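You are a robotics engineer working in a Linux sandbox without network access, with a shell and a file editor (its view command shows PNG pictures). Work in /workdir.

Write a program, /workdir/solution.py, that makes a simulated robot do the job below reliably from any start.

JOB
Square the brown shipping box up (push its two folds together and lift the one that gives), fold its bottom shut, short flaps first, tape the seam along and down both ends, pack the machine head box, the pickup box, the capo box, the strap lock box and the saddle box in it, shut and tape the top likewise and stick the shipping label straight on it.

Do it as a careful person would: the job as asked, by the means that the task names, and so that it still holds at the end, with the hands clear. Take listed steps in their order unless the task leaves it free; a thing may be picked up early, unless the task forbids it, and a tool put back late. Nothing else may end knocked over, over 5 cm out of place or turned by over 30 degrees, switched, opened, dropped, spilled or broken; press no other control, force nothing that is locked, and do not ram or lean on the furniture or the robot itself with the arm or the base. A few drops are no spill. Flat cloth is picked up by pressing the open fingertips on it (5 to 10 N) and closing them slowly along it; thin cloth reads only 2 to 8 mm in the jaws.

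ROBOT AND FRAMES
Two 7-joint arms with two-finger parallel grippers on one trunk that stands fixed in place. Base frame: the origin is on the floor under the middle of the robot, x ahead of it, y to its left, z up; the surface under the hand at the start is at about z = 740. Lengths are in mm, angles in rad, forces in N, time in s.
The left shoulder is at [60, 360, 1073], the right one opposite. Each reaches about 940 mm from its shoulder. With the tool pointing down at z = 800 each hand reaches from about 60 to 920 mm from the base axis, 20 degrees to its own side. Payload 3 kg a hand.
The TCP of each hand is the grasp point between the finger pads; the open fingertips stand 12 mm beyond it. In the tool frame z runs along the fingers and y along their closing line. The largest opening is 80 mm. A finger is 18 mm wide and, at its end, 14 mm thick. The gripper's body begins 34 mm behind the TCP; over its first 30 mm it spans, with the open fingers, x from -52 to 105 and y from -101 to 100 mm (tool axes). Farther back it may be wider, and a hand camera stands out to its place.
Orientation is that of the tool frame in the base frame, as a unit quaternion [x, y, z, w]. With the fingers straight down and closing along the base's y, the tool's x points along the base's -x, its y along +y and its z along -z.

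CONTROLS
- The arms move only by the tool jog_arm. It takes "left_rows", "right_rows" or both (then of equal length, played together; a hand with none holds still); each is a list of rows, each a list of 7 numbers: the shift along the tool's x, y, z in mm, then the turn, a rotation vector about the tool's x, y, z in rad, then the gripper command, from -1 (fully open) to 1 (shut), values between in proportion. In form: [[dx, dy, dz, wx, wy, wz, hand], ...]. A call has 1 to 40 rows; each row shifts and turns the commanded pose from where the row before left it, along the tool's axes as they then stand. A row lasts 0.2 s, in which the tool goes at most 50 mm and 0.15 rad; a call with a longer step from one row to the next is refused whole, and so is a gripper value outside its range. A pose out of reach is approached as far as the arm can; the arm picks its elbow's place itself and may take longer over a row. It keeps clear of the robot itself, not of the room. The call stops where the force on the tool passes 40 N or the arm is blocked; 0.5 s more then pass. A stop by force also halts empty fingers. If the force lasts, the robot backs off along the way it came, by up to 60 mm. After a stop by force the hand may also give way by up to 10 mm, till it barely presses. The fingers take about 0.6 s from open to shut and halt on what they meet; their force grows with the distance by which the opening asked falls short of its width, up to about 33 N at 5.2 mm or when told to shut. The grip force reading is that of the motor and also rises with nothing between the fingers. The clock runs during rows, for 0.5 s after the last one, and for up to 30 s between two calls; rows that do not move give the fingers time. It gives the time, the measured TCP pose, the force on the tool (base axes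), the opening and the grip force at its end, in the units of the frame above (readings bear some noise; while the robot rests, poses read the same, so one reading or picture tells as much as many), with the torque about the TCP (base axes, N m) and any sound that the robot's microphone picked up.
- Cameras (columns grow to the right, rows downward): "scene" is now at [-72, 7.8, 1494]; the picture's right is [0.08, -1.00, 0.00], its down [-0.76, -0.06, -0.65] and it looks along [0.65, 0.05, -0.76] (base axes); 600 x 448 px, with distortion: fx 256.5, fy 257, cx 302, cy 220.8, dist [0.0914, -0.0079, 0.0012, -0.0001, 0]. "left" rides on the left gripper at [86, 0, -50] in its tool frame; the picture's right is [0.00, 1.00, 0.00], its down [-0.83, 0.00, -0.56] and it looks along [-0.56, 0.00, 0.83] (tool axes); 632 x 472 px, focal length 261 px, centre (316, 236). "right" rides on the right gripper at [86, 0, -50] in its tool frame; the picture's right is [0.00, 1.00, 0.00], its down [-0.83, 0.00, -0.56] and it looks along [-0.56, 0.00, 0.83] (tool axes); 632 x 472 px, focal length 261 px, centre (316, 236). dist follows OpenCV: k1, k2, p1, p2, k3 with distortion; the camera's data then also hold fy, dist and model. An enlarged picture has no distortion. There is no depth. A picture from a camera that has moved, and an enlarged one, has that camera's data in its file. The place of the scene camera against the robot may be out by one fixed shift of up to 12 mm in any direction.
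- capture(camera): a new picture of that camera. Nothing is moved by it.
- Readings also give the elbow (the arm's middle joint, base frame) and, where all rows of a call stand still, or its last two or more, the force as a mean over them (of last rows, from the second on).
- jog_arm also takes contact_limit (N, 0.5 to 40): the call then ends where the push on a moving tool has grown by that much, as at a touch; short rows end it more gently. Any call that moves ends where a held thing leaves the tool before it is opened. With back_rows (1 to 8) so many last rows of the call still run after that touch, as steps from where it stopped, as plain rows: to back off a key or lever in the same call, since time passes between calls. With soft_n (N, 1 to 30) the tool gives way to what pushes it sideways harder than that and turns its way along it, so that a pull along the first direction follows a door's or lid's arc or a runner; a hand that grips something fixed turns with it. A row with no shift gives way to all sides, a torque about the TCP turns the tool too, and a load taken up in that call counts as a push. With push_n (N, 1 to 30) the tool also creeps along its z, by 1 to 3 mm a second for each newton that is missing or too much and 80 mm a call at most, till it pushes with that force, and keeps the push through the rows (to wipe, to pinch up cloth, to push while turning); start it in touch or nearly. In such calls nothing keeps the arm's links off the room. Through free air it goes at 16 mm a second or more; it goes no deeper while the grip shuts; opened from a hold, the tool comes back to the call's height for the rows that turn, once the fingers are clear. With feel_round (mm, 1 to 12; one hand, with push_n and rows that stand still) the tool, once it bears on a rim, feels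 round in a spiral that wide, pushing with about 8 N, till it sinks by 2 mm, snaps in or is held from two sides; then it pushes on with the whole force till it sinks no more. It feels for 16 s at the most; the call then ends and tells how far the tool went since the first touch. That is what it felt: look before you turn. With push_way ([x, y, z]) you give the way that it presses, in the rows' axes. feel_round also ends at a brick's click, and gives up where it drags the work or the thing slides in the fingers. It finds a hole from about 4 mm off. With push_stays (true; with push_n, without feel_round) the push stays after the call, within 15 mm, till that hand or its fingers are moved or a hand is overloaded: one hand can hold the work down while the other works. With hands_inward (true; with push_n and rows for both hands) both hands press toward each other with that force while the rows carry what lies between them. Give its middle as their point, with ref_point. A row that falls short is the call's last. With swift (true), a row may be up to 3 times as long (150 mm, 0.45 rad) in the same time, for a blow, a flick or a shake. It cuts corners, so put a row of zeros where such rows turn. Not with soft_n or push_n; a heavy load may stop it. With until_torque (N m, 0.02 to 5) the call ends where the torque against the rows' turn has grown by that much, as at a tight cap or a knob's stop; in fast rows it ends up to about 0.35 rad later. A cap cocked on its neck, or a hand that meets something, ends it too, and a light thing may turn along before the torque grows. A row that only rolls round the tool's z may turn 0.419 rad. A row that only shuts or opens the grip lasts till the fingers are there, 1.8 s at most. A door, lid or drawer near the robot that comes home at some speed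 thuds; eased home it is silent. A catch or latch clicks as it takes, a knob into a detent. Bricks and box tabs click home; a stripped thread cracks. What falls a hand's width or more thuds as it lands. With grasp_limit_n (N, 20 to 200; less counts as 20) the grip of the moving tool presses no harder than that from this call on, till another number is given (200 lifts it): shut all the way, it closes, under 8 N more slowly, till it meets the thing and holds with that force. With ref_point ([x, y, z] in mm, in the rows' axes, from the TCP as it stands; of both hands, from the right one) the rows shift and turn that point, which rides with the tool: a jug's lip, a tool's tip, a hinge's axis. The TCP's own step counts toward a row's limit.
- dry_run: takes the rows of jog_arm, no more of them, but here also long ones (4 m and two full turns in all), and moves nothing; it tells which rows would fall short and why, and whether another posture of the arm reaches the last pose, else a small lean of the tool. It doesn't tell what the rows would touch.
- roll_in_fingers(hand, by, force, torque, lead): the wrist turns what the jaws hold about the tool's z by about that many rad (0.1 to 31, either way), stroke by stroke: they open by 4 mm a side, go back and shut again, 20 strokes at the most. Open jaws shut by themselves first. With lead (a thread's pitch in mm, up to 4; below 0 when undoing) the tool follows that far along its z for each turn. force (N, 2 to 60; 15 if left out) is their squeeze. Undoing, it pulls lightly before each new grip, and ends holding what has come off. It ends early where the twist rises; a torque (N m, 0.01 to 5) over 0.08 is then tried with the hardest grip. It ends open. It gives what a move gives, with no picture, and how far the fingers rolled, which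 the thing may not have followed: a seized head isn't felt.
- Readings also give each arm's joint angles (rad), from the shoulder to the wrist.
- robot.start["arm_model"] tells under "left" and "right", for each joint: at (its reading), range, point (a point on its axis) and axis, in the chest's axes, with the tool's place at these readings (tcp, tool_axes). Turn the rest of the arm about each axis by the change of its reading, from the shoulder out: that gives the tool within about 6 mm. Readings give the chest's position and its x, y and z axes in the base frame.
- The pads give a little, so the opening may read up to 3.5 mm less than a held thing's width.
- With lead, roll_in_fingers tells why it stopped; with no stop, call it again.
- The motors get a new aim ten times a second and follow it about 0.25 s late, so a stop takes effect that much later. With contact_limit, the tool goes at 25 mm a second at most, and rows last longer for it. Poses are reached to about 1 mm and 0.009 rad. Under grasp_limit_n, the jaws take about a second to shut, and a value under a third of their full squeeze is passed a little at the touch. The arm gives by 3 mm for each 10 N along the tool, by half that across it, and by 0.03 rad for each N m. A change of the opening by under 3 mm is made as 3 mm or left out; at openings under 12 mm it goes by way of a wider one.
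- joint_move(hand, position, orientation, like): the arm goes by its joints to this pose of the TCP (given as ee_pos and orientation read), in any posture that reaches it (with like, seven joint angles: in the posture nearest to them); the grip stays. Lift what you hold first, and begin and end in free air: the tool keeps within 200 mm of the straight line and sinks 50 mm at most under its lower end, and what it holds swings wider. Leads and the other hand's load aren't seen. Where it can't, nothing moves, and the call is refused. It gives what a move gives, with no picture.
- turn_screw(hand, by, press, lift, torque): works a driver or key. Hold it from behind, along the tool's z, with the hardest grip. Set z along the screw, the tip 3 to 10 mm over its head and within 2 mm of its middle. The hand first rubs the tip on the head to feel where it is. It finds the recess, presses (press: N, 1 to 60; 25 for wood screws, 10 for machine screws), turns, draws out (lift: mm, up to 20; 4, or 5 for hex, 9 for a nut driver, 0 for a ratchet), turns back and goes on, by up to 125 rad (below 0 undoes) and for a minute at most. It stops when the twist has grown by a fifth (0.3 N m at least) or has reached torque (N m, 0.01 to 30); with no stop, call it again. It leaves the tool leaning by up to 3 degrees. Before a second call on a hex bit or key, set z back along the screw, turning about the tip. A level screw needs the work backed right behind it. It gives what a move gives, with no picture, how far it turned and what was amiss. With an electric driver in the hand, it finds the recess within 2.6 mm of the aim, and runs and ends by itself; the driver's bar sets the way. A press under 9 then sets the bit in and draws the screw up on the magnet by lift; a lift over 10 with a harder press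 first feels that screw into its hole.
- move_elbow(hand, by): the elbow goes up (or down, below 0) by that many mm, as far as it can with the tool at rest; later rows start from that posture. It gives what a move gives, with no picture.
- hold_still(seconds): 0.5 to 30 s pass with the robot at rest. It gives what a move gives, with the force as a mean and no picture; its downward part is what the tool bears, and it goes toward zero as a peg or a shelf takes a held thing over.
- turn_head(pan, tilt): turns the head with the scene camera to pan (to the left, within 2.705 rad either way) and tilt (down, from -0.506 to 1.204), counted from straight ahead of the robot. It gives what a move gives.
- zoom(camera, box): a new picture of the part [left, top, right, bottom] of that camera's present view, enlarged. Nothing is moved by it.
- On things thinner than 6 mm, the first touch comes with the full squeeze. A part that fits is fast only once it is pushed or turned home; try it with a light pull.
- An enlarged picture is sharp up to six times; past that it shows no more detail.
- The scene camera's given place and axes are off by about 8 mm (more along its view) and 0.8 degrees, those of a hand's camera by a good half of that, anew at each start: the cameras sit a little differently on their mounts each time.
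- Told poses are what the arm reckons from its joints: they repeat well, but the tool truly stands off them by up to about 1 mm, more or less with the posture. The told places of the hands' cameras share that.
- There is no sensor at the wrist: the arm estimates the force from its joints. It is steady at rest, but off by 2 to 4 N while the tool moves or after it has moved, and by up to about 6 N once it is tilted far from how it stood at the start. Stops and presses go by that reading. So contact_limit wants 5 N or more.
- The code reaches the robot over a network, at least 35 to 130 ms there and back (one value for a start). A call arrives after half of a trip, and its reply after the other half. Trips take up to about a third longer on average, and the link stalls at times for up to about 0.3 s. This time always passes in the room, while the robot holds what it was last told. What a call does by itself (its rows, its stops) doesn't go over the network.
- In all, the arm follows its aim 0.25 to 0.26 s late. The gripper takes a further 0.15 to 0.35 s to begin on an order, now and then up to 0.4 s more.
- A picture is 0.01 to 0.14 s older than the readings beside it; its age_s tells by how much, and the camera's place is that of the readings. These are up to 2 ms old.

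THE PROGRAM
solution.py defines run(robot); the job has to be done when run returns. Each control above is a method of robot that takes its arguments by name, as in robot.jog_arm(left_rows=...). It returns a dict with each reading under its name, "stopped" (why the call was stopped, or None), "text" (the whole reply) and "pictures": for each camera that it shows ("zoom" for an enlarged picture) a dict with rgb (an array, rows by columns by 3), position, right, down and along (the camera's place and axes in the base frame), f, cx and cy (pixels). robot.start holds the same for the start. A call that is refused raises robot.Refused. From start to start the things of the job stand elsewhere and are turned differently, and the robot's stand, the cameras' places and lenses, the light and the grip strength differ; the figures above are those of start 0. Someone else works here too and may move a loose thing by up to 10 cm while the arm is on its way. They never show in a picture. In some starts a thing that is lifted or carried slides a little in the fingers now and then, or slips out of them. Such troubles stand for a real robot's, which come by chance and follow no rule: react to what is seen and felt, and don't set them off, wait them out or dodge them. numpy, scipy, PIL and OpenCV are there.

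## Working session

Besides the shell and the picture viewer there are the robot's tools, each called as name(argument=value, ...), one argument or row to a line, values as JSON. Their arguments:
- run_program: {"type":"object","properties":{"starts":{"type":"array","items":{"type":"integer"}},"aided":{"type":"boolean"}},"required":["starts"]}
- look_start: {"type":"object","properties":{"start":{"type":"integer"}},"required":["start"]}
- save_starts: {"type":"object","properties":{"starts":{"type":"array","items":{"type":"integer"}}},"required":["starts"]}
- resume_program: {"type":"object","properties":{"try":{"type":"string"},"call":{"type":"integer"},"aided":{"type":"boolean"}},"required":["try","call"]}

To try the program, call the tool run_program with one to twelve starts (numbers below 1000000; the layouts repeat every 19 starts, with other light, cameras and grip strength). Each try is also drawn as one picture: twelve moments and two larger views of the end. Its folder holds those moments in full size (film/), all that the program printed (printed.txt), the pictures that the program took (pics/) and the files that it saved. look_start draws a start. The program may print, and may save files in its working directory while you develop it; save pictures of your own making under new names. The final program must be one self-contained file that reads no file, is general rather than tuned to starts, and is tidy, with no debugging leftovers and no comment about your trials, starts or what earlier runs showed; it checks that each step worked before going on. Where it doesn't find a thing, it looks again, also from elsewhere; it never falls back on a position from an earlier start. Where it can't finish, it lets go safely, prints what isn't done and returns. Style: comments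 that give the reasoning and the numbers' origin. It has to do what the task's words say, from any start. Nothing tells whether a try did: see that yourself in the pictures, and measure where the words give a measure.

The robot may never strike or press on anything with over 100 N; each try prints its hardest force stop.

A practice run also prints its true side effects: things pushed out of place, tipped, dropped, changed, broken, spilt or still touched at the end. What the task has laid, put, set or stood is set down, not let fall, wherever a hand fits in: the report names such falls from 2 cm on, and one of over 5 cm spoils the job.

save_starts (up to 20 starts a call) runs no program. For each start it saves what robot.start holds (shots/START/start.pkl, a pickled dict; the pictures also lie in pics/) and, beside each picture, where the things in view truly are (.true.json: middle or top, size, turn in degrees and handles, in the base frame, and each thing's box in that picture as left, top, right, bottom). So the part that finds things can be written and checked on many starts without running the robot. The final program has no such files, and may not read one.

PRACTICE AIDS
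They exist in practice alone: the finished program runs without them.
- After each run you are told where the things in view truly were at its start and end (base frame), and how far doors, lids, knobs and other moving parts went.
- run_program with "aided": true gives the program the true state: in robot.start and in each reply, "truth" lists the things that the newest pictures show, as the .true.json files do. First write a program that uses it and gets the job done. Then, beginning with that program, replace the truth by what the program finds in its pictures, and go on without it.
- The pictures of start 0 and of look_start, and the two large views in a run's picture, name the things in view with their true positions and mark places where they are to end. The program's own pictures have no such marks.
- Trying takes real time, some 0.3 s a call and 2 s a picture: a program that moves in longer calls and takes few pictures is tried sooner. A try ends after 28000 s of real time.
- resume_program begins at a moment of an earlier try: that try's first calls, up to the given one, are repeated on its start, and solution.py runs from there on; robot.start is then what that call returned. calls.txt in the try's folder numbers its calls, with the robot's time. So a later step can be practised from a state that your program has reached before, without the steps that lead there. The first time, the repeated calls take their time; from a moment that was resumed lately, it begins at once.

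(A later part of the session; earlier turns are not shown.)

View /tmp/m.png

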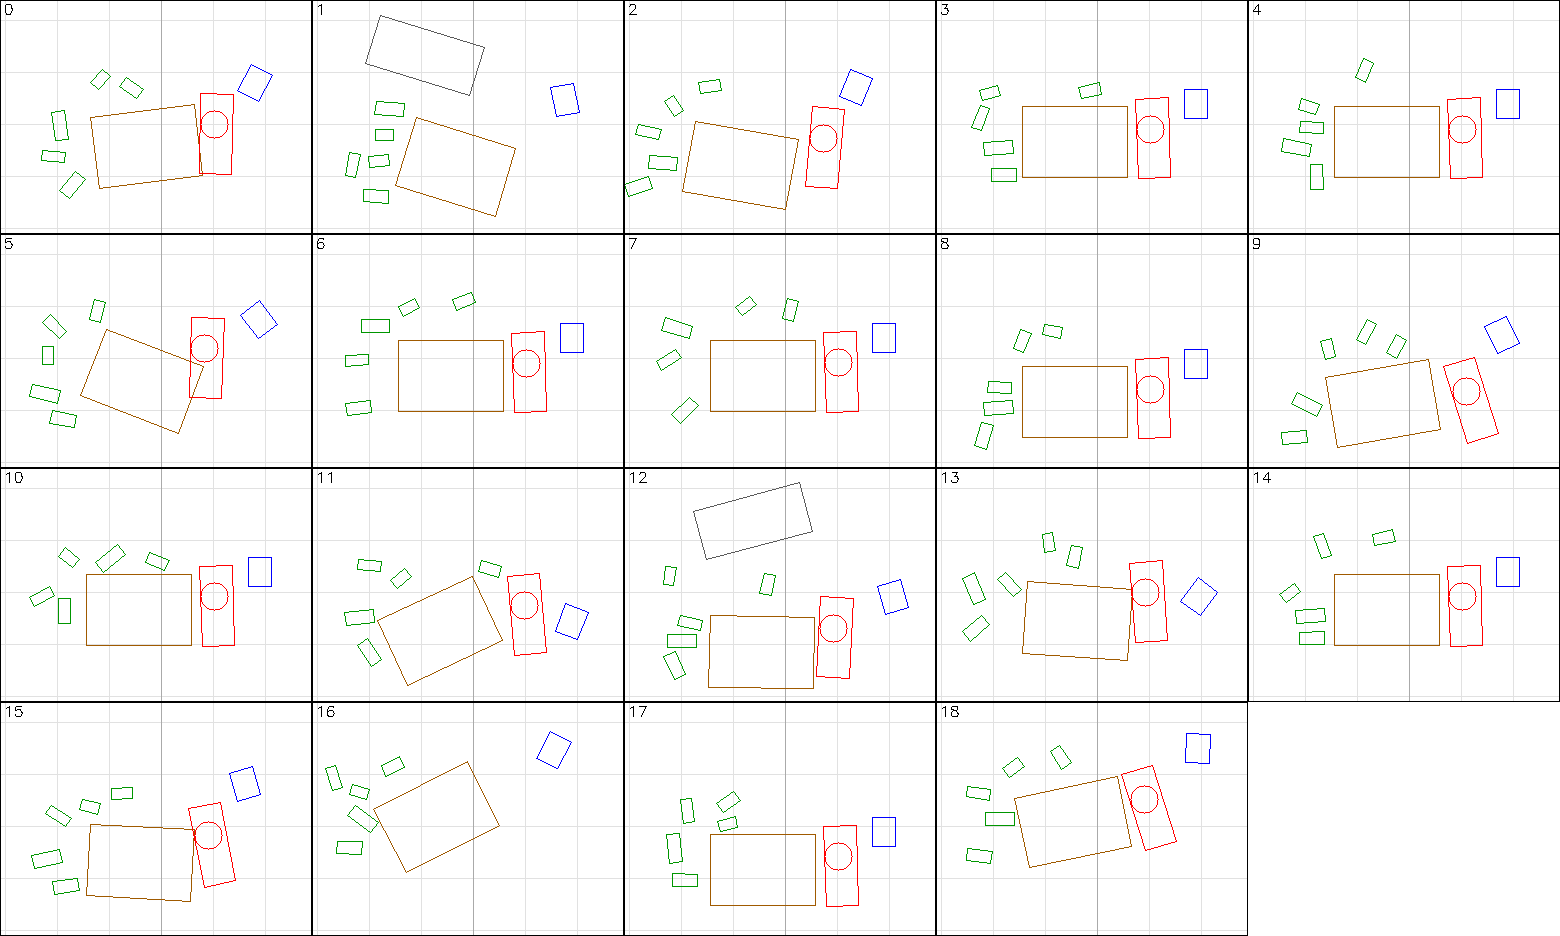

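```bash
cd /workdir && ls && wc -l src/* dev/*.py && cat mk.sh && cat src/a_geom.py src/b_arm.py
```

```text
__pycache__
dev
mk.sh
old
pics
runs
shots
solution.py
src
start0
  149 src/a_geom.py
  315 src/b_arm.py
  171 src/c_rig.py
   78 src/d_things.py
   32 src/e_sight.py
  319 src/f_moves.py
  354 src/g_job.py
    6 src/h_run.py
   70 dev/fake.py
   24 dev/hand.py
   23 dev/layouts.py
   11 dev/looks.py
   14 dev/mont.py
   21 dev/ortho.py
    6 dev/pics.py
   25 dev/study.py
   27 dev/tape_base.py
  137 dev/truth.py
   56 dev/world.py
 1838 total
#!/bin/bash
# ./mk.sh 'python lines' : development build with the harness;  ./mk.sh final : the plain program
cd /workdir
if [ "$1" == final ]; then cat src/*.py > solution.py; else (cat src/*.py dev/world.py dev/truth.py; for a in "$@"; do if [ -f "$a" ]; then cat "$a"; else echo "$a"; fi; done) > solution.py; fi
python3 -m py_compile solution.py; date
"""Erect a shipping carton, tape it, pack five small boxes in it, close it and label it.

Lengths are in mm and angles in degrees, except joint angles and the robot's rows (rad).
A pose is a pair (position, rotation matrix) in the base frame.
"""
import math

import cv2
import numpy as np
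from scipy.optimize import least_squares
from scipy.spatial.transform import Rotation

X, Y, Z = np.eye(3)
HANDS = ("left", "right")
ORIGIN = (np.zeros(3), np.eye(3))
TABLE = 740.0   # the bench's top, as the task gives it


class Failed(Exception):
    """A step did not work out; the text says what was seen or felt."""


# ---------------------------------------------------------------- geometry

def unit(v):
    v = np.asarray(v, float)
    return v / np.linalg.norm(v)


def sin(deg):
    return math.sin(math.radians(deg))


def cos(deg):
    return math.cos(math.radians(deg))


def wrap(deg, period=360.0):
    return (deg + period / 2) % period - period / 2


def heading(v):
    return math.degrees(math.atan2(v[1], v[0]))


def slope(deg):
    """The direction that rises by deg from x."""
    return np.array([cos(deg), 0.0, sin(deg)])


def rot(axis, deg):
    return Rotation.from_rotvec(unit(axis) * math.radians(deg)).as_matrix()


def frame(z, x):
    """The rotation whose z axis is z and whose x axis comes nearest to x."""
    z = unit(z)
    x = unit(np.asarray(x, float) - z * np.dot(x, z))
    return np.column_stack([x, np.cross(z, x), z])


def turn_between(R0, R1):
    """The turn from R0 to R1 as a rotation vector in R0's axes (rad)."""
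    return Rotation.from_matrix(R0.T @ R1).as_rotvec()


def compose(a, b):
    return a[0] + a[1] @ b[0], a[1] @ b[1]


def inverse(a):
    return -a[1].T @ a[0], a[1].T


def place(pose, points):
    """Points given in a pose's frame, in the base frame."""
    return np.asarray(points, float) @ pose[1].T + pose[0]


def local(pose, points):
    return (np.asarray(points, float) - pose[0]) @ pose[1]


def spot(point, yaw=0.0):
    """An upright pose."""
    return np.asarray(point, float), rot(Z, yaw)


class Afresh(dict):
    """A phase that the left arm goes to by its joints, in whatever posture suits the phases after it."""


def within(base, phases):
    """A plan given in the frame base, in the base frame. A plan is a list of phases {hand: poses}."""
    return [type(phase)({hand: [compose(base, pose) for pose in poses] for hand, poses in phase.items()})
            for phase in phases]


def chain(phases):
    """A plan as one path for each of its hands; a hand waits through the phases without it."""
    paths = {}
    for hand in HANDS:
        own = [phase[hand] for phase in phases if hand in phase]
        for phase in phases if own else []:
            path = paths.setdefault(hand, [])
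            path += phase.get(hand) or (path[-1:] or own[0][:1]) * len(next(iter(phase.values())))
    return paths


def apart(a, b):
    """How far two poses are from each other, in mm and in degrees."""
    return np.linalg.norm(a[0] - b[0]), math.degrees(np.linalg.norm(turn_between(a[1], b[1])))


def shifted(pose, by):
    return pose[0] + by, pose[1]


def tool_at(point, R, feature):
    """The tool pose that brings a point of the hand (tool axes) to a point of the room."""
    return np.asarray(point, float) - R @ np.asarray(feature, float), R


def between(a, b, share):
    turn = Rotation.from_rotvec(turn_between(a[1], b[1]) * share).as_matrix()
    return a[0] + (b[0] - a[0]) * share, a[1] @ turn


def densify(paths, step, turn, last=None):
    """Cuts the legs of equally long paths into pieces of at most step mm (last, on the last leg) and turn rad.

    Returns the poses after each piece, and for each the index of the waypoint it leads to.
    """
    out, legs = {hand: [] for hand in paths}, []
    count = len(next(iter(paths.values())))
    for k in range(1, count):
        n = max(max(np.linalg.norm(p[k][0] - p[k - 1][0]) / (last if last and k == count - 1 else step),
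                    np.linalg.norm(turn_between(p[k - 1][1], p[k][1])) / turn) for p in paths.values())
        n = max(1, math.ceil(n - 1e-6))
        legs += [k] * n
        for hand, p in paths.items():
            out[hand] += [between(p[k - 1], p[k], (i + 1) / n) for i in range(n)]
    return out, legs


def steps(a, b, size):
    """Values from a to b, both included, at most size apart."""
    return np.linspace(a, b, max(1, math.ceil(abs(b - a) / size)) + 1)


# ---------------------------------------------------------------- the arms' model and posture planning

# The hand in tool axes. The fingertips are 12 beyond the TCP and 18 wide; the body is a bar of
# 38 x 200; a block sits on its -x side, and the camera on a stalk on its +x side.
TIP, FINGER_HALF_WIDTH, FINGER_THICK = 12.0, 9.0, 14.0
HAND_BALLS = ([(0, y, z, 25) for y in (-80, -48, -16, 16, 48, 80) for z in (-57, -86)]
              + [(-36, 0, -56, 22), (-36, 0, -76, 22), (93, 0, -64, 21), (58, 0, -79, 12)])
JOINT_MARGIN = 0.12   # rad; nearer to a limit the controller leaves the least-motion rule
ARM_GAP = 15.0        # what the arms are to keep from the room and from each other


class Arm:
    """Kinematics of one arm for many postures at once, and its shape as a set of balls."""

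    def __init__(self, model, chest):
        self.at = np.array(model["at"])
        self.low, self.high = np.array(model["range"]).T
        self.points = np.array(model["point"]) + chest
        self.axes = np.array([unit(a) for a in model["axis"]])
        self.tool = (np.array(model["tcp"]) + chest,
                     Rotation.from_matrix(np.array(model["tool_axes"]).T).as_matrix())
        self.cross = np.array([np.cross(np.eye(3), a) for a in self.axes])
        shoulder, upper, elbow, wrist = self.points[[0, 2, 3, 4]]
        fore = self.axes[4] * np.sign(self.axes[4] @ (wrist - elbow))
        links = [(0, shoulder - 150 * Z, 75), (0, shoulder - 270 * Z, 90),
                 (1, shoulder + 0.45 * (upper - shoulder), 65), (2, shoulder + 0.8 * (upper - shoulder), 65),
                 (3, wrist - 300 * fore, 65), (4, wrist - 215 * fore, 62), (5, wrist, 51),
                 (5, place(self.tool, [0, 0, -232]), 52), (5, place(self.tool, [0, 0, -185]), 50),
                 (6, place(self.tool, [0, 0, -135]), 47)]
        for side in (-1, 1):   # the joints' drums, and the forearm's bridge, taken on both sides
            links += [(1, shoulder + 70 * side * self.axes[1], 66), (2, elbow + 55 * side * self.axes[3], 60),
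                      (4, wrist - 125 * fore + 60 * side * self.axes[5], 48),
                      (4, wrist + 70 * side * self.axes[5], 51), (6, place(self.tool, [0, 68 * side, -130]), 26)]
        self.links = sorted(links, key=lambda ball: ball[0])
        self.opening = 80.0
        self.load = []   # balls (x, y, z, radius in tool axes) round what the hand holds

    def frames(self, Q):
        """Each link's motion from the model's posture, as turns (n, 7, 3, 3) and shifts (n, 7, 3)."""
        angle = (Q - self.at)[..., None, None]
        own = np.eye(3) + np.sin(angle) * self.cross + (1 - np.cos(angle)) * (self.cross @ self.cross)
        own_shift = self.points - np.einsum("njab,jb->nja", own, self.points)
        turns, shifts = own.copy(), own_shift.copy()
        for j in range(1, 7):
            turns[:, j] = turns[:, j - 1] @ own[:, j]
            shifts[:, j] = shifts[:, j - 1] + np.einsum("nab,nb->na", turns[:, j - 1], own_shift[:, j])
        return turns, shifts

    def pose(self, q):
        turns, shifts = self.frames(np.asarray(q)[None])
        return compose((shifts[0, 6], turns[0, 6]), self.tool)

    def step_to(self, Q, pose, damping=1e-5):
        """One least-motion step of the postures Q towards a pose; also how far off they were."""
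        turns, shifts = self.frames(Q)
        p, R = turns[:, 6] @ self.tool[0] + shifts[:, 6], turns[:, 6] @ self.tool[1]
        axes = np.einsum("njab,jb->nja", turns, self.axes)
        points = np.einsum("njab,jb->nja", turns, self.points) + shifts
        Jt = np.concatenate([np.cross(axes, p[:, None] - points) / 1000, axes], axis=2)
        error = np.hstack([(pose[0] - p) / 1000, Rotation.from_matrix(pose[1] @ R.transpose(0, 2, 1)).as_rotvec()])
        dq = (Jt @ np.linalg.solve(Jt.transpose(0, 2, 1) @ Jt + damping * np.eye(6), error[..., None]))[..., 0]
        dq *= np.minimum(1, 0.5 / (np.abs(dq).max(axis=1, keepdims=True) + 1e-9))
        return Q + dq, np.linalg.norm(error, axis=1)

    def postures(self, pose, near, rng):
        """A spread of postures that reach a pose: random ones drawn to it, then their neighbours."""
        Q = np.vstack([near, near + rng.normal(0, 0.5, (30, 7)), rng.uniform(self.low, self.high, (220, 7))])
        for rounds in (35, 12):
            for _ in range(rounds):
                Q, off = self.step_to(np.clip(Q, self.low + JOINT_MARGIN, self.high - JOINT_MARGIN), pose, 1e-3)
            Q = Q[off < 2e-3]
            Q = Q[~np.tril(np.abs(Q[:, None] - Q).max(axis=2) < 0.1, -1).any(axis=1)]
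            if rounds == 12 or not len(Q):
                return Q
            Q = np.vstack([Q] + [Q + rng.normal(0, 0.35, Q.shape) for _ in range(4)])

    def follow(self, Q, poses):
        """The postures (n, t, 7) in which the controller would take the tool through the poses.

        Also gives each one's reserve: under 0 it meets a joint's limit or a singular posture.
        """
        track, reserve = [], np.full(len(Q), 9.0)
        for pose in poses:
            before = Q
            for _ in range(3):
                Q, off = self.step_to(Q, pose)
            margin = np.minimum(Q - self.low, self.high - Q).min(axis=1)
            reserve = np.minimum.reduce([reserve, margin / JOINT_MARGIN - 1, (2e-3 - off) * 2e3,
                                         (0.42 - np.abs(Q - before).max(axis=1)) * 8, (Q[:, 3] - 0.6) * 4])
            track.append(Q)
        return np.stack(track, axis=1), reserve

    def balls(self, Q):
        """Centres (n, k, 3), radii and link numbers of the balls; 7 is the hand, 8 its fingers and load."""
        fingers = [(0, side * (self.opening / 2 + out), z, radius)
                   for side in (-1, 1) for out, z, radius in ((7, 2, 11), (12, -20, 14))]
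        rows = (self.links + [(7, place(self.tool, b[:3]), b[3]) for b in HAND_BALLS]
                + [(8, place(self.tool, b[:3]), b[3]) for b in fingers + self.load])
        link = np.array([row[0] for row in rows])
        turns, shifts = self.frames(Q)
        own = np.minimum(link, 6)
        centres = np.einsum("nkab,kb->nka", turns[:, own], np.array([row[1] for row in rows])) + shifts[:, own]
        return centres, np.array([row[2] for row in rows], float), link


def ball_gap(a, ra, b, rb):
    """The least gap between two sets of balls, for each of n moments."""
    square = ((a * a).sum(-1)[:, :, None] + (b * b).sum(-1)[:, None] - 2 * a @ b.transpose(0, 2, 1))
    return (np.sqrt(np.maximum(square, 0)) - ra[:, None] - rb).min(axis=(1, 2))


CORNERS = np.array([(i, j, k) for i in (-1, 1) for j in (-1, 1) for k in (-1, 1)], float)


class Solid:
    """A part of a thing: a block, or with round=True a cylinder about its z. Sizes are halves."""

    def __init__(self, centre, half, colour=None, turn=np.eye(3), round=False):
        self.pose, self.half = (np.asarray(centre, float), turn), np.asarray(half, float)
        self.colour, self.round = colour, round
        self.corners = place(self.pose, CORNERS * self.half)

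    def gaps(self, points):
        out = np.abs(local(self.pose, points))
        if self.round:
            out = np.stack([np.hypot(out[..., 0], out[..., 1]), out[..., 2]], axis=-1) - self.half[1:]
        else:
            out = out - self.half
        return np.linalg.norm(np.maximum(out, 0), axis=-1) + np.minimum(out.max(-1), 0)


def corners(pose, solids):
    return place(pose, np.vstack([solid.corners for solid in solids]))


class Room:
    """What the arms must keep clear of: the bench's top, the wall at the left, and the things."""

    def __init__(self):
        self.wall = (np.array([0.0, 520.0, 0.0]), -Y)   # a point and the normal; cautious until it is seen
        self.front = (np.array([450.0, 0.0, 0.0]), X)   # the bench's near edge, likewise
        self.things = {}                               # name: (pose, solids)

    def gaps(self, centres, radii, skip=()):
        """How far balls are from all that; beyond 100 it does not matter."""
        gap = (centres - self.wall[0]) @ self.wall[1]
        if "bench" not in skip:
            gap = np.minimum(gap, centres[..., 2] - TABLE)
        for name, (pose, solids) in self.things.items():
            if name not in skip:
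                points, hull = local(pose, centres), corners(ORIGIN, solids)
                near = np.all((points > hull.min(axis=0) - 100) & (points < hull.max(axis=0) + 100), axis=-1)
                if near.any():
                    gap[near] = np.minimum.reduce([gap[near]] + [solid.gaps(points[near]) for solid in solids])
        return gap - radii

    def space(self, pose, half, skip):
        """How far a footprint of that half length and width would be from the things; under 0 if off the bench."""
        points = place(pose, [(x, y, 20) for x in steps(-half[0], half[0], 25) for y in steps(-half[1], half[1], 25)])
        inside = ((points - self.front[0]) @ self.front[1]).min()
        return self.gaps(points, 0, ["bench", *skip]).min() if inside > 0 else inside


class Planner:
    """Picks postures for tool paths, and finds free ways from one posture to another."""

    def __init__(self, start, room):
        chest = np.array(start["chest position"])
        self.arms = {hand: Arm(start["arm_model"][hand], chest) for hand in HANDS}
        self.room = room
        self.rng = np.random.default_rng(0)

    def clearance(self, hand, Q, touch=None):
        """How far the postures Q keep from the room and from the arm's own base and upper arm.

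        With touch (names of things) the hand is at work on them, along a path that the step
        itself lays out: the hand is not held off those things, nor the fingers off the bench.
        """
        centres, radii, link = self.arms[hand].balls(Q)

        def from_room(links, skip=()):
            mine = np.isin(link, links)
            return self.room.gaps(centres[:, mine], radii[mine], skip).min(axis=1)

        def from_own(links, others):
            mine, theirs = np.isin(link, links), np.isin(link, others)
            return ball_gap(centres[:, mine], radii[mine], centres[:, theirs], radii[theirs])

        # The hand's balls are generous by a few mm and its place is known exactly: at work it may come nearer.
        nearer, skip = (0, []) if touch is None else (ARM_GAP, list(touch))
        return np.minimum.reduce([
            from_room([2, 3]), from_room([4, 5, 6], skip), from_room([4, 5, 6]) + nearer, from_room([7], skip) + nearer,
            from_room([8], skip if touch is None else skip + ["bench"]) + nearer,
            from_own([5, 6, 7, 8], [0, 1]), from_own([7, 8], [2, 3])])

    def shape(self, hand, Q, at_work=False):
        """An arm's balls as (centres, radii); at work the hands may come nearer to each other, as to the room."""
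        centres, radii, link = self.arms[hand].balls(Q)
        return centres, radii - at_work * ARM_GAP / 2 * (link >= 7)

    def mutual(self, left, right):
        return ball_gap(*self.shape("left", left), *self.shape("right", right))

    def guard(self, hand, now, poses):
        """Refuses a move that would take the arm's links into the wall or the bench.

        At a joint's limit the controller swings the elbow in a way that cannot be foreseen.
        """
        arm = self.arms[hand]
        track = np.vstack([now, arm.follow(now[None], poses)[0][0]])
        margins = np.minimum(track - arm.low, arm.high - track).min(axis=1)
        if margins.min() < min(0.02, margins[0] - 0.01):
            raise Failed(f"the {hand} arm would meet a joint's limit")
        centres, radii, link = arm.balls(track)
        links = (link >= 2) & (link < 7)
        gaps = self.room.gaps(centres[:, links], radii[links], self.room.things).min(axis=1)
        if gaps.min() < min(0, gaps[0] - 2):
            raise Failed(f"the {hand} arm would touch the wall or the bench")

    def tracks(self, hand, poses, now, touch, stay=False):
        """The usable ways to play the poses as (worth, reserve, track), best first; with stay, from now alone."""
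        arm = self.arms[hand]
        Q = now[None] if stay else arm.postures(poses[0], now, self.rng)
        tracks, reserve = arm.follow(Q, poses) if len(Q) else (Q, np.zeros(0))
        tracks, reserve = tracks[reserve > -0.5], reserve[reserve > -0.5]
        if not len(tracks):
            return []
        room = self.clearance(hand, tracks.reshape(-1, 7), touch).reshape(len(tracks), -1).min(axis=1)
        reserve = np.minimum(np.minimum(reserve, room / ARM_GAP - 1), 1.5)
        worth = reserve - 0.08 * np.abs(tracks[:, 0] - now).sum(axis=1)
        return [(worth[i], reserve[i], tracks[i]) for i in np.argsort(-worth) if reserve[i] > -0.5][:40]

    def choose(self, phases, now, touch, stay=()):
        """The postures in which to begin a plan: (reserve, {hand: posture}), or (-9, None)."""
        dense, legs = densify({hand: [p[0]] + p for hand, p in chain(phases).items()}, 30, 0.12)
        firsts = np.cumsum([1] + [len(next(iter(phase.values()))) for phase in phases])
        cuts = [firsts[k] for k, phase in enumerate(phases) if k and isinstance(phase, Afresh)]
        spans = [slice(a, b) for a, b in zip([0, *(np.searchsorted(legs, cuts, "right") - 1)],
                                             [*np.searchsorted(legs, cuts), len(legs)])]

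        def options(hand, span):
            found = [(9, 9, np.tile(now[hand], (span.stop - span.start, 1)))]
            if hand in dense:
                found = self.tracks(hand, dense[hand][span], now[hand], touch, hand in stay and span.start == 0)
            return [(*option, self.shape(hand, option[2], True)) for option in found]

        rights = options("right", slice(0, len(legs)))
        lefts = [options("left", span) for span in spans if rights]
        best = (-99, -9, None)
        for worth_r, spare_r, right, (centres, radii) in rights:
            partners = []
            for span, choices in zip(spans, lefts):
                partners.append((-99, -9, None))
                for worth_l, spare_l, left, shape in choices:
                    if min(worth_l, worth_r) > max(best[0], partners[-1][0]):
                        spare = min(spare_l, spare_r, ball_gap(*shape, centres[span], radii).min() / ARM_GAP - 1)
                        worth = spare + min(worth_l - spare_l, worth_r - spare_r)
                        if spare > -0.5 and worth > partners[-1][0]:
                            partners[-1] = (worth, spare, left[0])
            worth, spare = (min(partner[k] for partner in partners) for k in (0, 1))
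            if worth > best[0]:
                best = (worth, spare, {"left": partners[0][2], "right": right[0]})
        return best[1:]

    def way(self, hand, now, goal, direct=True):
        """Joint waypoints from the present posture to the goal, clear of everything, or None."""
        arm, other = self.arms[hand], now["left" if hand == "right" else "right"]

        def gaps(Q):
            pair = (Q, other[None]) if hand == "left" else (other[None], Q)
            return np.minimum(self.clearance(hand, Q), self.mutual(*pair))

        ends = np.array([now[hand], goal])
        end_gaps = gaps(ends) - 3

        def free(a, b):
            # Near its ends the way may be as tight as they are; elsewhere it keeps a wide berth.
            Q = np.linspace(a, b, 2 + int(np.abs(b - a).sum() / 0.06))
            need = (end_gaps + 40 * np.abs(Q[:, None] - ends).max(axis=2)).min(axis=1)
            return bool(np.all(gaps(Q) >= np.minimum(need, 2 * ARM_GAP)))

        if direct and free(*ends):
            return [goal]
        trees = [([ends[0]], [-1]), ([ends[1]], [-1])]
        for k in range(2500):   # two trees of free postures grow until they see each other
            (nodes, parents), (far_nodes, far_parents) = trees[k % 2], trees[1 - k % 2]
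            aim = ends[0] + (ends[1] - ends[0]) * self.rng.random() + self.rng.normal(0, 0.4 + k / 1500, 7)
            aim = np.clip(aim, arm.low + JOINT_MARGIN, arm.high - JOINT_MARGIN)
            i = int(np.argmin(np.linalg.norm(np.array(nodes) - aim, axis=1)))
            new = nodes[i] + (aim - nodes[i]) * min(1, 0.8 / np.linalg.norm(aim - nodes[i]))
            if not free(nodes[i], new):
                continue
            nodes.append(new)
            parents.append(i)
            j = int(np.argmin(np.linalg.norm(np.array(far_nodes) - new, axis=1)))
            if free(new, far_nodes[j]):
                halves = [self.branch(nodes, parents, len(nodes) - 1), self.branch(far_nodes, far_parents, j)]
                chain = halves[k % 2][::-1] + halves[1 - k % 2]
                short, i = [], 0
                while i < len(chain) - 1:
                    i = next(j for j in range(len(chain) - 1 - (i == 0), i, -1)
                             if j == i + 1 or free(chain[i], chain[j]))
                    short.append(chain[i])
                return short
        return None

    @staticmethod
    def branch(nodes, parents, i):
        chain = []
        while i >= 0:
            chain.append(nodes[i])
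            i = parents[i]
        return chain
```

```bash
cd /workdir && cat src/c_rig.py src/d_things.py src/e_sight.py src/h_run.py
```

```text
# ---------------------------------------------------------------- driving the robot

ROW_STEP, ROW_TURN = 45.0, 0.14   # a little under the limits of a row
GENTLY = 3.5                      # the step at which a hand lands; at 12 the arm's swing alone strikes with 40 N
PARKED = {"left": np.array([0.1, -1.1, 0.0, 2.65, 0.0, 1.55, 0.1]),
          "right": np.array([-0.5, -1.1, 0.0, 2.65, 0.0, 1.55, -0.5])}


class Rig:
    """Moves the hands along poses in the base frame and keeps the latest readings."""

    def __init__(self, robot):
        self.robot, self.reply = robot, robot.start
        self.room = Room()
        self.planner = Planner(robot.start, self.room)
        # Rows count from the commanded pose, which under load is not the measured one.
        self.aim = {hand: self.pose(hand) for hand in HANDS}
        self.jaws = {hand: self.opening(hand) for hand in HANDS}

    def pose(self, hand):
        return (np.array(self.reply[hand + "_ee_pos"], float),
                Rotation.from_quat(self.reply[hand + "_orientation"]).as_matrix())

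    def force(self, hand):
        return np.array(self.reply[hand + "_contact_force"], float)

    def opening(self, hand):
        return float(self.reply[hand + "_grip_width"])

    def joints(self):
        return {hand: np.array(self.reply[hand + "_joint angles"], float) for hand in HANDS}

    def play(self, rows, **options):
        """Plays rows {hand: rows}, 40 to a call; returns why it stopped, or None."""
        for i in range(0, len(next(iter(rows.values()))), 40):
            self.reply = self.robot.jog_arm(**{hand + "_rows": r[i:i + 40] for hand, r in rows.items()}, **options)
            if self.reply["stopped"]:
                break
        return self.reply["stopped"]

    def move(self, paths, step=ROW_STEP, turn=ROW_TURN, last=None, jaws=None, may_stop=False, **options):
        """Takes the hands through waypoints {hand: poses}, opened to jaws {hand: mm}.

        step and turn are the most for one row, which lasts 0.2 s; last is the step on the last leg.
        """
        self.jaws.update(jaws or {})
        dense, _ = densify({hand: [self.aim[hand]] + p for hand, p in paths.items()}, step, turn, last)
        rows = {}
        for hand, poses in dense.items():
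            self.planner.guard(hand, self.joints()[hand], poses)
            grip = float(np.clip(1 - self.jaws[hand] / 40, -1, 1))
            rows[hand] = [[*map(float, a[1].T @ (b[0] - a[0])), *map(float, turn_between(a[1], b[1])), grip]
                          for a, b in zip([self.aim[hand]] + poses, poses)]
        stopped = self.play(rows, **options)
        for hand, poses in dense.items():
            off = np.linalg.norm(poses[-1][0] - self.pose(hand)[0])
            askew = np.linalg.norm(turn_between(poses[-1][1], self.pose(hand)[1]))
            if not stopped and (off > 20 or askew > 0.15):   # more than the arm gives under 40 N
                stopped = f"the {hand} hand fell short by {off:.0f} mm and {askew:.2f} rad"
        for hand, poses in dense.items():
            self.aim[hand] = self.pose(hand) if stopped else poses[-1]
            self.planner.arms[hand].opening = self.opening(hand)
        if stopped and not may_stop:
            raise Failed(stopped)
        return stopped

    def grip(self, jaws, **options):
        """Sets the openings {hand: mm} with the tools at rest, and waits for the fingers."""
        self.move({hand: [self.aim[hand]] * 3 for hand in jaws}, jaws=jaws, may_stop=True, **options)

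    def take(self, widths, squeeze=200):
        """Shuts the hands on things {hand: width}; tells whether each holds something that wide."""
        self.grip({hand: 0 for hand in widths}, grasp_limit_n=squeeze)
        return all(self.holds(hand, width) for hand, width in widths.items())

    def holds(self, hand, width):
        # The pads give by up to 3.5 mm; empty jaws read nothing.
        return max(width - 5, 0.6) < self.opening(hand) < width + 4

    def press(self, hand, way, force, most):
        """Edges a hand along a way until it pushes with that force; returns how far it went.

        The force is estimated from the joints and is only steady at rest, with an offset that depends
        on the last move. So it is read between steps, against its value after the first of them.
        """
        start, gone, idle = self.aim[hand], 1.5, None
        while gone <= most:
            self.move({hand: [shifted(start, gone * way)] * 2})
            idle = self.force(hand) if idle is None else idle
            missing = force - (idle - self.force(hand)) @ way
            if missing < 0.1 * force:
                return gone
            gone += float(np.clip(0.35 * missing, 1.5, 3.0))   # the arm gives by 0.3 mm or more for each N
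        raise Failed(f"the {hand} hand met nothing to press on")

    def leg(self, hand, q, pose=None, splits=2):
        """One joint move to the posture q; a move that the robot refuses is tried in halves."""
        p, R = pose or self.planner.arms[hand].pose(q)
        try:
            self.reply = self.robot.joint_move(hand=hand, position=p.tolist(), like=q.tolist(),
                                               orientation=Rotation.from_matrix(R).as_quat().tolist())
        except self.robot.Refused:
            return (splits > 0 and self.leg(hand, (self.joints()[hand] + q) / 2, None, splits - 1)
                    and self.leg(hand, q, pose, splits - 1))
        self.aim[hand] = self.pose(hand) if self.reply["stopped"] else (p, R)
        if self.reply["stopped"]:
            raise Failed(self.reply["stopped"])
        return True

    def swing(self, hand, goal, pose):
        """Goes by the joints, through free air, into the posture goal, which reaches pose."""
        for attempt in range(5):
            way = self.planner.way(hand, self.joints(), goal, direct=attempt == 0)
            if way is None:
                break
            chain = [self.joints()[hand]]
            for q in way:   # short legs, so that the robot's own way is the one that was checked
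                chain += list(np.linspace(chain[-1], q, 2 + int(np.abs(q - chain[-1])[:6].max() / 1.0))[1:])
            if all(self.leg(hand, q, pose if q is chain[-1] else None) for q in chain[1:]):
                return
        raise Failed(f"no free way for the {hand} arm")

    def park(self, hand):
        """Folds an idle arm back over its own base, out of the other's way and the head camera's."""
        if np.abs(self.joints()[hand] - PARKED[hand]).max() > 0.25:
            self.swing(hand, PARKED[hand], self.planner.arms[hand].pose(PARKED[hand]))

    def select(self, plans, jaws, touch=(), stay=()):
        """Of the plans {key: phases}, the first that has room to spare, else the roomiest: (reserve, key, postures).

        jaws are the openings that the plans begin with. Hands in stay keep their posture; an arm that
        has no part in a plan is taken as parked.
        """
        best = (-9, None, None)
        for key, phases in plans.items():
            now = {hand: q if hand in stay or hand in chain(phases) else PARKED[hand]
                   for hand, q in self.joints().items()}
            for hand in HANDS:
                self.planner.arms[hand].opening = jaws.get(hand, self.opening(hand))
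            start = {**{hand: poses[:1] for hand, poses in phases[0].items()},
                     **{hand: [self.aim[hand]] for hand in stay if hand in chain(phases)}}
            spare, postures = self.planner.choose([start, dict(phases[0]), *phases[1:]], now, touch, stay)
            if spare > best[0]:
                best = (spare, key, postures)
            if spare > 0.2:
                break
        for hand in HANDS:
            self.planner.arms[hand].opening = self.opening(hand)
        return best

    def ready(self, plans, jaws, touch=(), stay=()):
        """Brings the hands to the start of the best plan, in postures that serve for all of it; returns its key."""
        _, key, postures = self.select(plans, jaws, touch, stay)
        if postures is None:
            raise Failed("no posture of the arms serves for the move")
        for hand in HANDS:
            if hand not in stay and hand not in chain(plans[key]):
                self.park(hand)
        first, now = plans[key][0], self.joints()
        hands = [hand for hand in HANDS if hand in first and hand not in stay]
        if (self.planner.mutual(postures["left"][None], now["right"][None])
                < self.planner.mutual(now["left"][None], postures["right"][None])):
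            hands.reverse()   # the arm whose goal is not in the other's way goes first
        for hand in hands:
            self.swing(hand, postures[hand], first[hand][0])
        change = {hand: width for hand, width in jaws.items()
                  if hand in hands and abs(width - self.jaws[hand]) > 1}
        if change:
            self.grip(change)
        return key


# ---------------------------------------------------------------- the things and their measures

# The carton, measured in close pictures. Its creases lie on the inner faces. Its frame stands on the
# bench under its middle, x along the seam. The short flaps' creases are one board lower than the long ones'.
BOARD, FLAP, WALL = 3.6, 86.0, 101.0
HALF_LONG, HALF_SHORT = 115.0, 86.0
BOTTOM_RIM = FLAP + WALL   # height of the long flaps' creases while it stands bottom up, on its top flaps
TOP_RIM = BOARD + WALL     # and once it stands on its shut bottom
SHUT, AJAR = (90, 90), (87, 42)   # fold angles of the short and the long flaps, taped and sprung back
CARTON, TAPE_GUN, SHIPPING_LABEL, LEAFLET = "carton", "tape gun", "label", "leaflet"

# The small boxes in the order of the task: length, width, height and colour.
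GOODS = {"machine head box": (110, 50, 38, "green"), "pickup box": (96, 48, 36, "blue"),
         "capo box": (90, 40, 28, "red"), "strap lock box": (70, 42, 30, "yellow"),
         "saddle box": (80, 44, 25, "purple")}

# The tape gun lies on its side. Its frame: the middle of the roller, x from the handle to the nose, z up.
ROLLER, GUN_HALF = 12.0, 29.0
BLADE = np.array([-10.5, 25.5, 0.0])
GUN = [Solid((-105.5, 59, 0), (54, 54, GUN_HALF), "orange", round=True),
       Solid((-229.5, 33, 0), (65, 11, 14), "red"),
       Solid((0, 0, 0), (ROLLER, ROLLER, GUN_HALF), "black", round=True),
       Solid((-85, 30, -22), (85, 35, 7))]

# The label lies on its feeder. Its frame: its middle, x from the end that juts out to the other one.
# It bends at every quarter of its length; the first bend is at the feeder's edge.
LABEL_HALF, STRIP, FEEDER_HEIGHT = np.array([57.0, 46.0]), 28.5, 75.0
LABEL = [Solid((0, 0, 0), (*LABEL_HALF, 0.2), "white"),
         Solid((26, 0, -FEEDER_HEIGHT / 2), (55, 55, FEEDER_HEIGHT / 2 - 0.5), "black")]

# The leaflet is an A3 board that leans back on a prop. Its frame: the middle of its foot, y to the back.
LEAFLET_LEAN = 27.0
LEAFLET_BOARD = [Solid(rot(X, -LEAFLET_LEAN) @ [0, 2, 148.5], (210, 2, 148.5), "white", rot(X, -LEAFLET_LEAN)),
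                 Solid((0, 140, 60), (210, 55, 60))]


def goods_solids(name):
    length, width, height, colour = GOODS[name]
    return [Solid((0, 0, height / 2), (length / 2, width / 2, height / 2), colour)]


def carton_solids(shear=90.0, upper=(0, 0), lower=(0, 0)):
    """The carton's twelve boards about its middle, z along its walls.

    shear is the angle between its walls; upper and lower are the fold angles of the short and the
    long flaps at those ends.
    """
    across = rot(Z, shear) @ X
    solids = []
    for along, half, to_wall, high, kind in ((across, HALF_SHORT, HALF_LONG * X, WALL / 2 - BOARD, 0),
                                             (X, HALF_LONG, HALF_SHORT * across, WALL / 2, 1)):
        for side in (-1, 1):
            out = np.cross(Z, along) * side * (1 if kind else -1)
            middle = side * to_wall
            solids.append(Solid(middle + BOARD / 2 * out, (half, BOARD / 2, high), "brown", frame(Z, along)))
            for end, angle in ((1, upper[kind]), (-1, lower[kind])):
                way = end * cos(angle) * Z - sin(angle) * out
                face = cos(angle) * out + end * sin(angle) * Z
                solids.append(Solid(middle + end * high * Z + FLAP / 2 * way + BOARD / 2 * face,
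                                    (half - 3.3 * (1 - kind), BOARD / 2, FLAP / 2), "brown", frame(way, along)))
    return solids


def moved(solids, pose):
    return [Solid(place(pose, s.pose[0]), s.half, s.colour, pose[1] @ s.pose[1], s.round) for s in solids]


def lying_carton(shear):
    """The carton on a long wall. The frame is under the left fold's middle, x towards the right fold."""
    middle = np.array([HALF_LONG + HALF_SHORT * cos(shear), 0, BOARD + HALF_SHORT * sin(shear)])
    return moved(carton_solids(shear), (middle, rot(X, 90)))


def standing_carton(rim, shear=90.0, upper=(0, 0)):
    """The carton on one end: on its open top flaps, or on its shut bottom."""
    return moved(carton_solids(shear, upper, (0, 0) if rim == BOTTOM_RIM else SHUT), spot((rim - WALL / 2) * Z))


# ---------------------------------------------------------------- seeing

def camera_pose(picture):
    axes = np.column_stack([picture["right"], picture["down"], picture["along"]])
    return np.array(picture["position"], float), Rotation.from_matrix(axes).as_matrix()


class Sight:
    def __init__(self, rig):
        self.rig, self.things = rig, rig.room.things
        self.lenses = rig.robot.start["pictures"]
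        self.mounts = {hand: compose(inverse(rig.pose(hand)), camera_pose(self.lenses[hand])) for hand in HANDS}

    def picture(self, camera, points):
        """A camera's picture, enlarged to hold the points; None if they are not in its view."""
        lens = self.lenses[camera]
        pose = camera_pose(lens) if camera == "scene" else compose(self.rig.pose(camera), self.mounts[camera])
        points = local(pose, points)
        rays = points[points[:, 2] > 10, :2] / points[points[:, 2] > 10, 2:]
        if camera == "scene":
            rays = rays * (1 + lens["dist"][0] * (rays ** 2).sum(axis=1, keepdims=True))
        size = np.array(lens["rgb"].shape[1::-1], float)
        pixels = rays * lens["f"] + [lens["cx"], lens["cy"]]
        if np.all((pixels > 0) & (pixels < size), axis=1).sum() < 0.2 * len(points):
            return None
        low, high = np.clip(pixels, 0, size).min(axis=0), np.clip(pixels, 0, size).max(axis=0)
        half = size / 2 * np.clip(((high - low) / size).max() * 1.2 + 0.03, 1 / 6, 1)
        middle = np.clip((low + high) / 2, half, size - half)
        box = [int(v) for v in (*(middle - half), *(middle + half))]
        return self.rig.robot.zoom(camera=camera, box=box)["pictures"]["zoom"]


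def run(robot):
    job = Job(robot)
    for what, step, *arguments in job.steps():
        step(*arguments)
```

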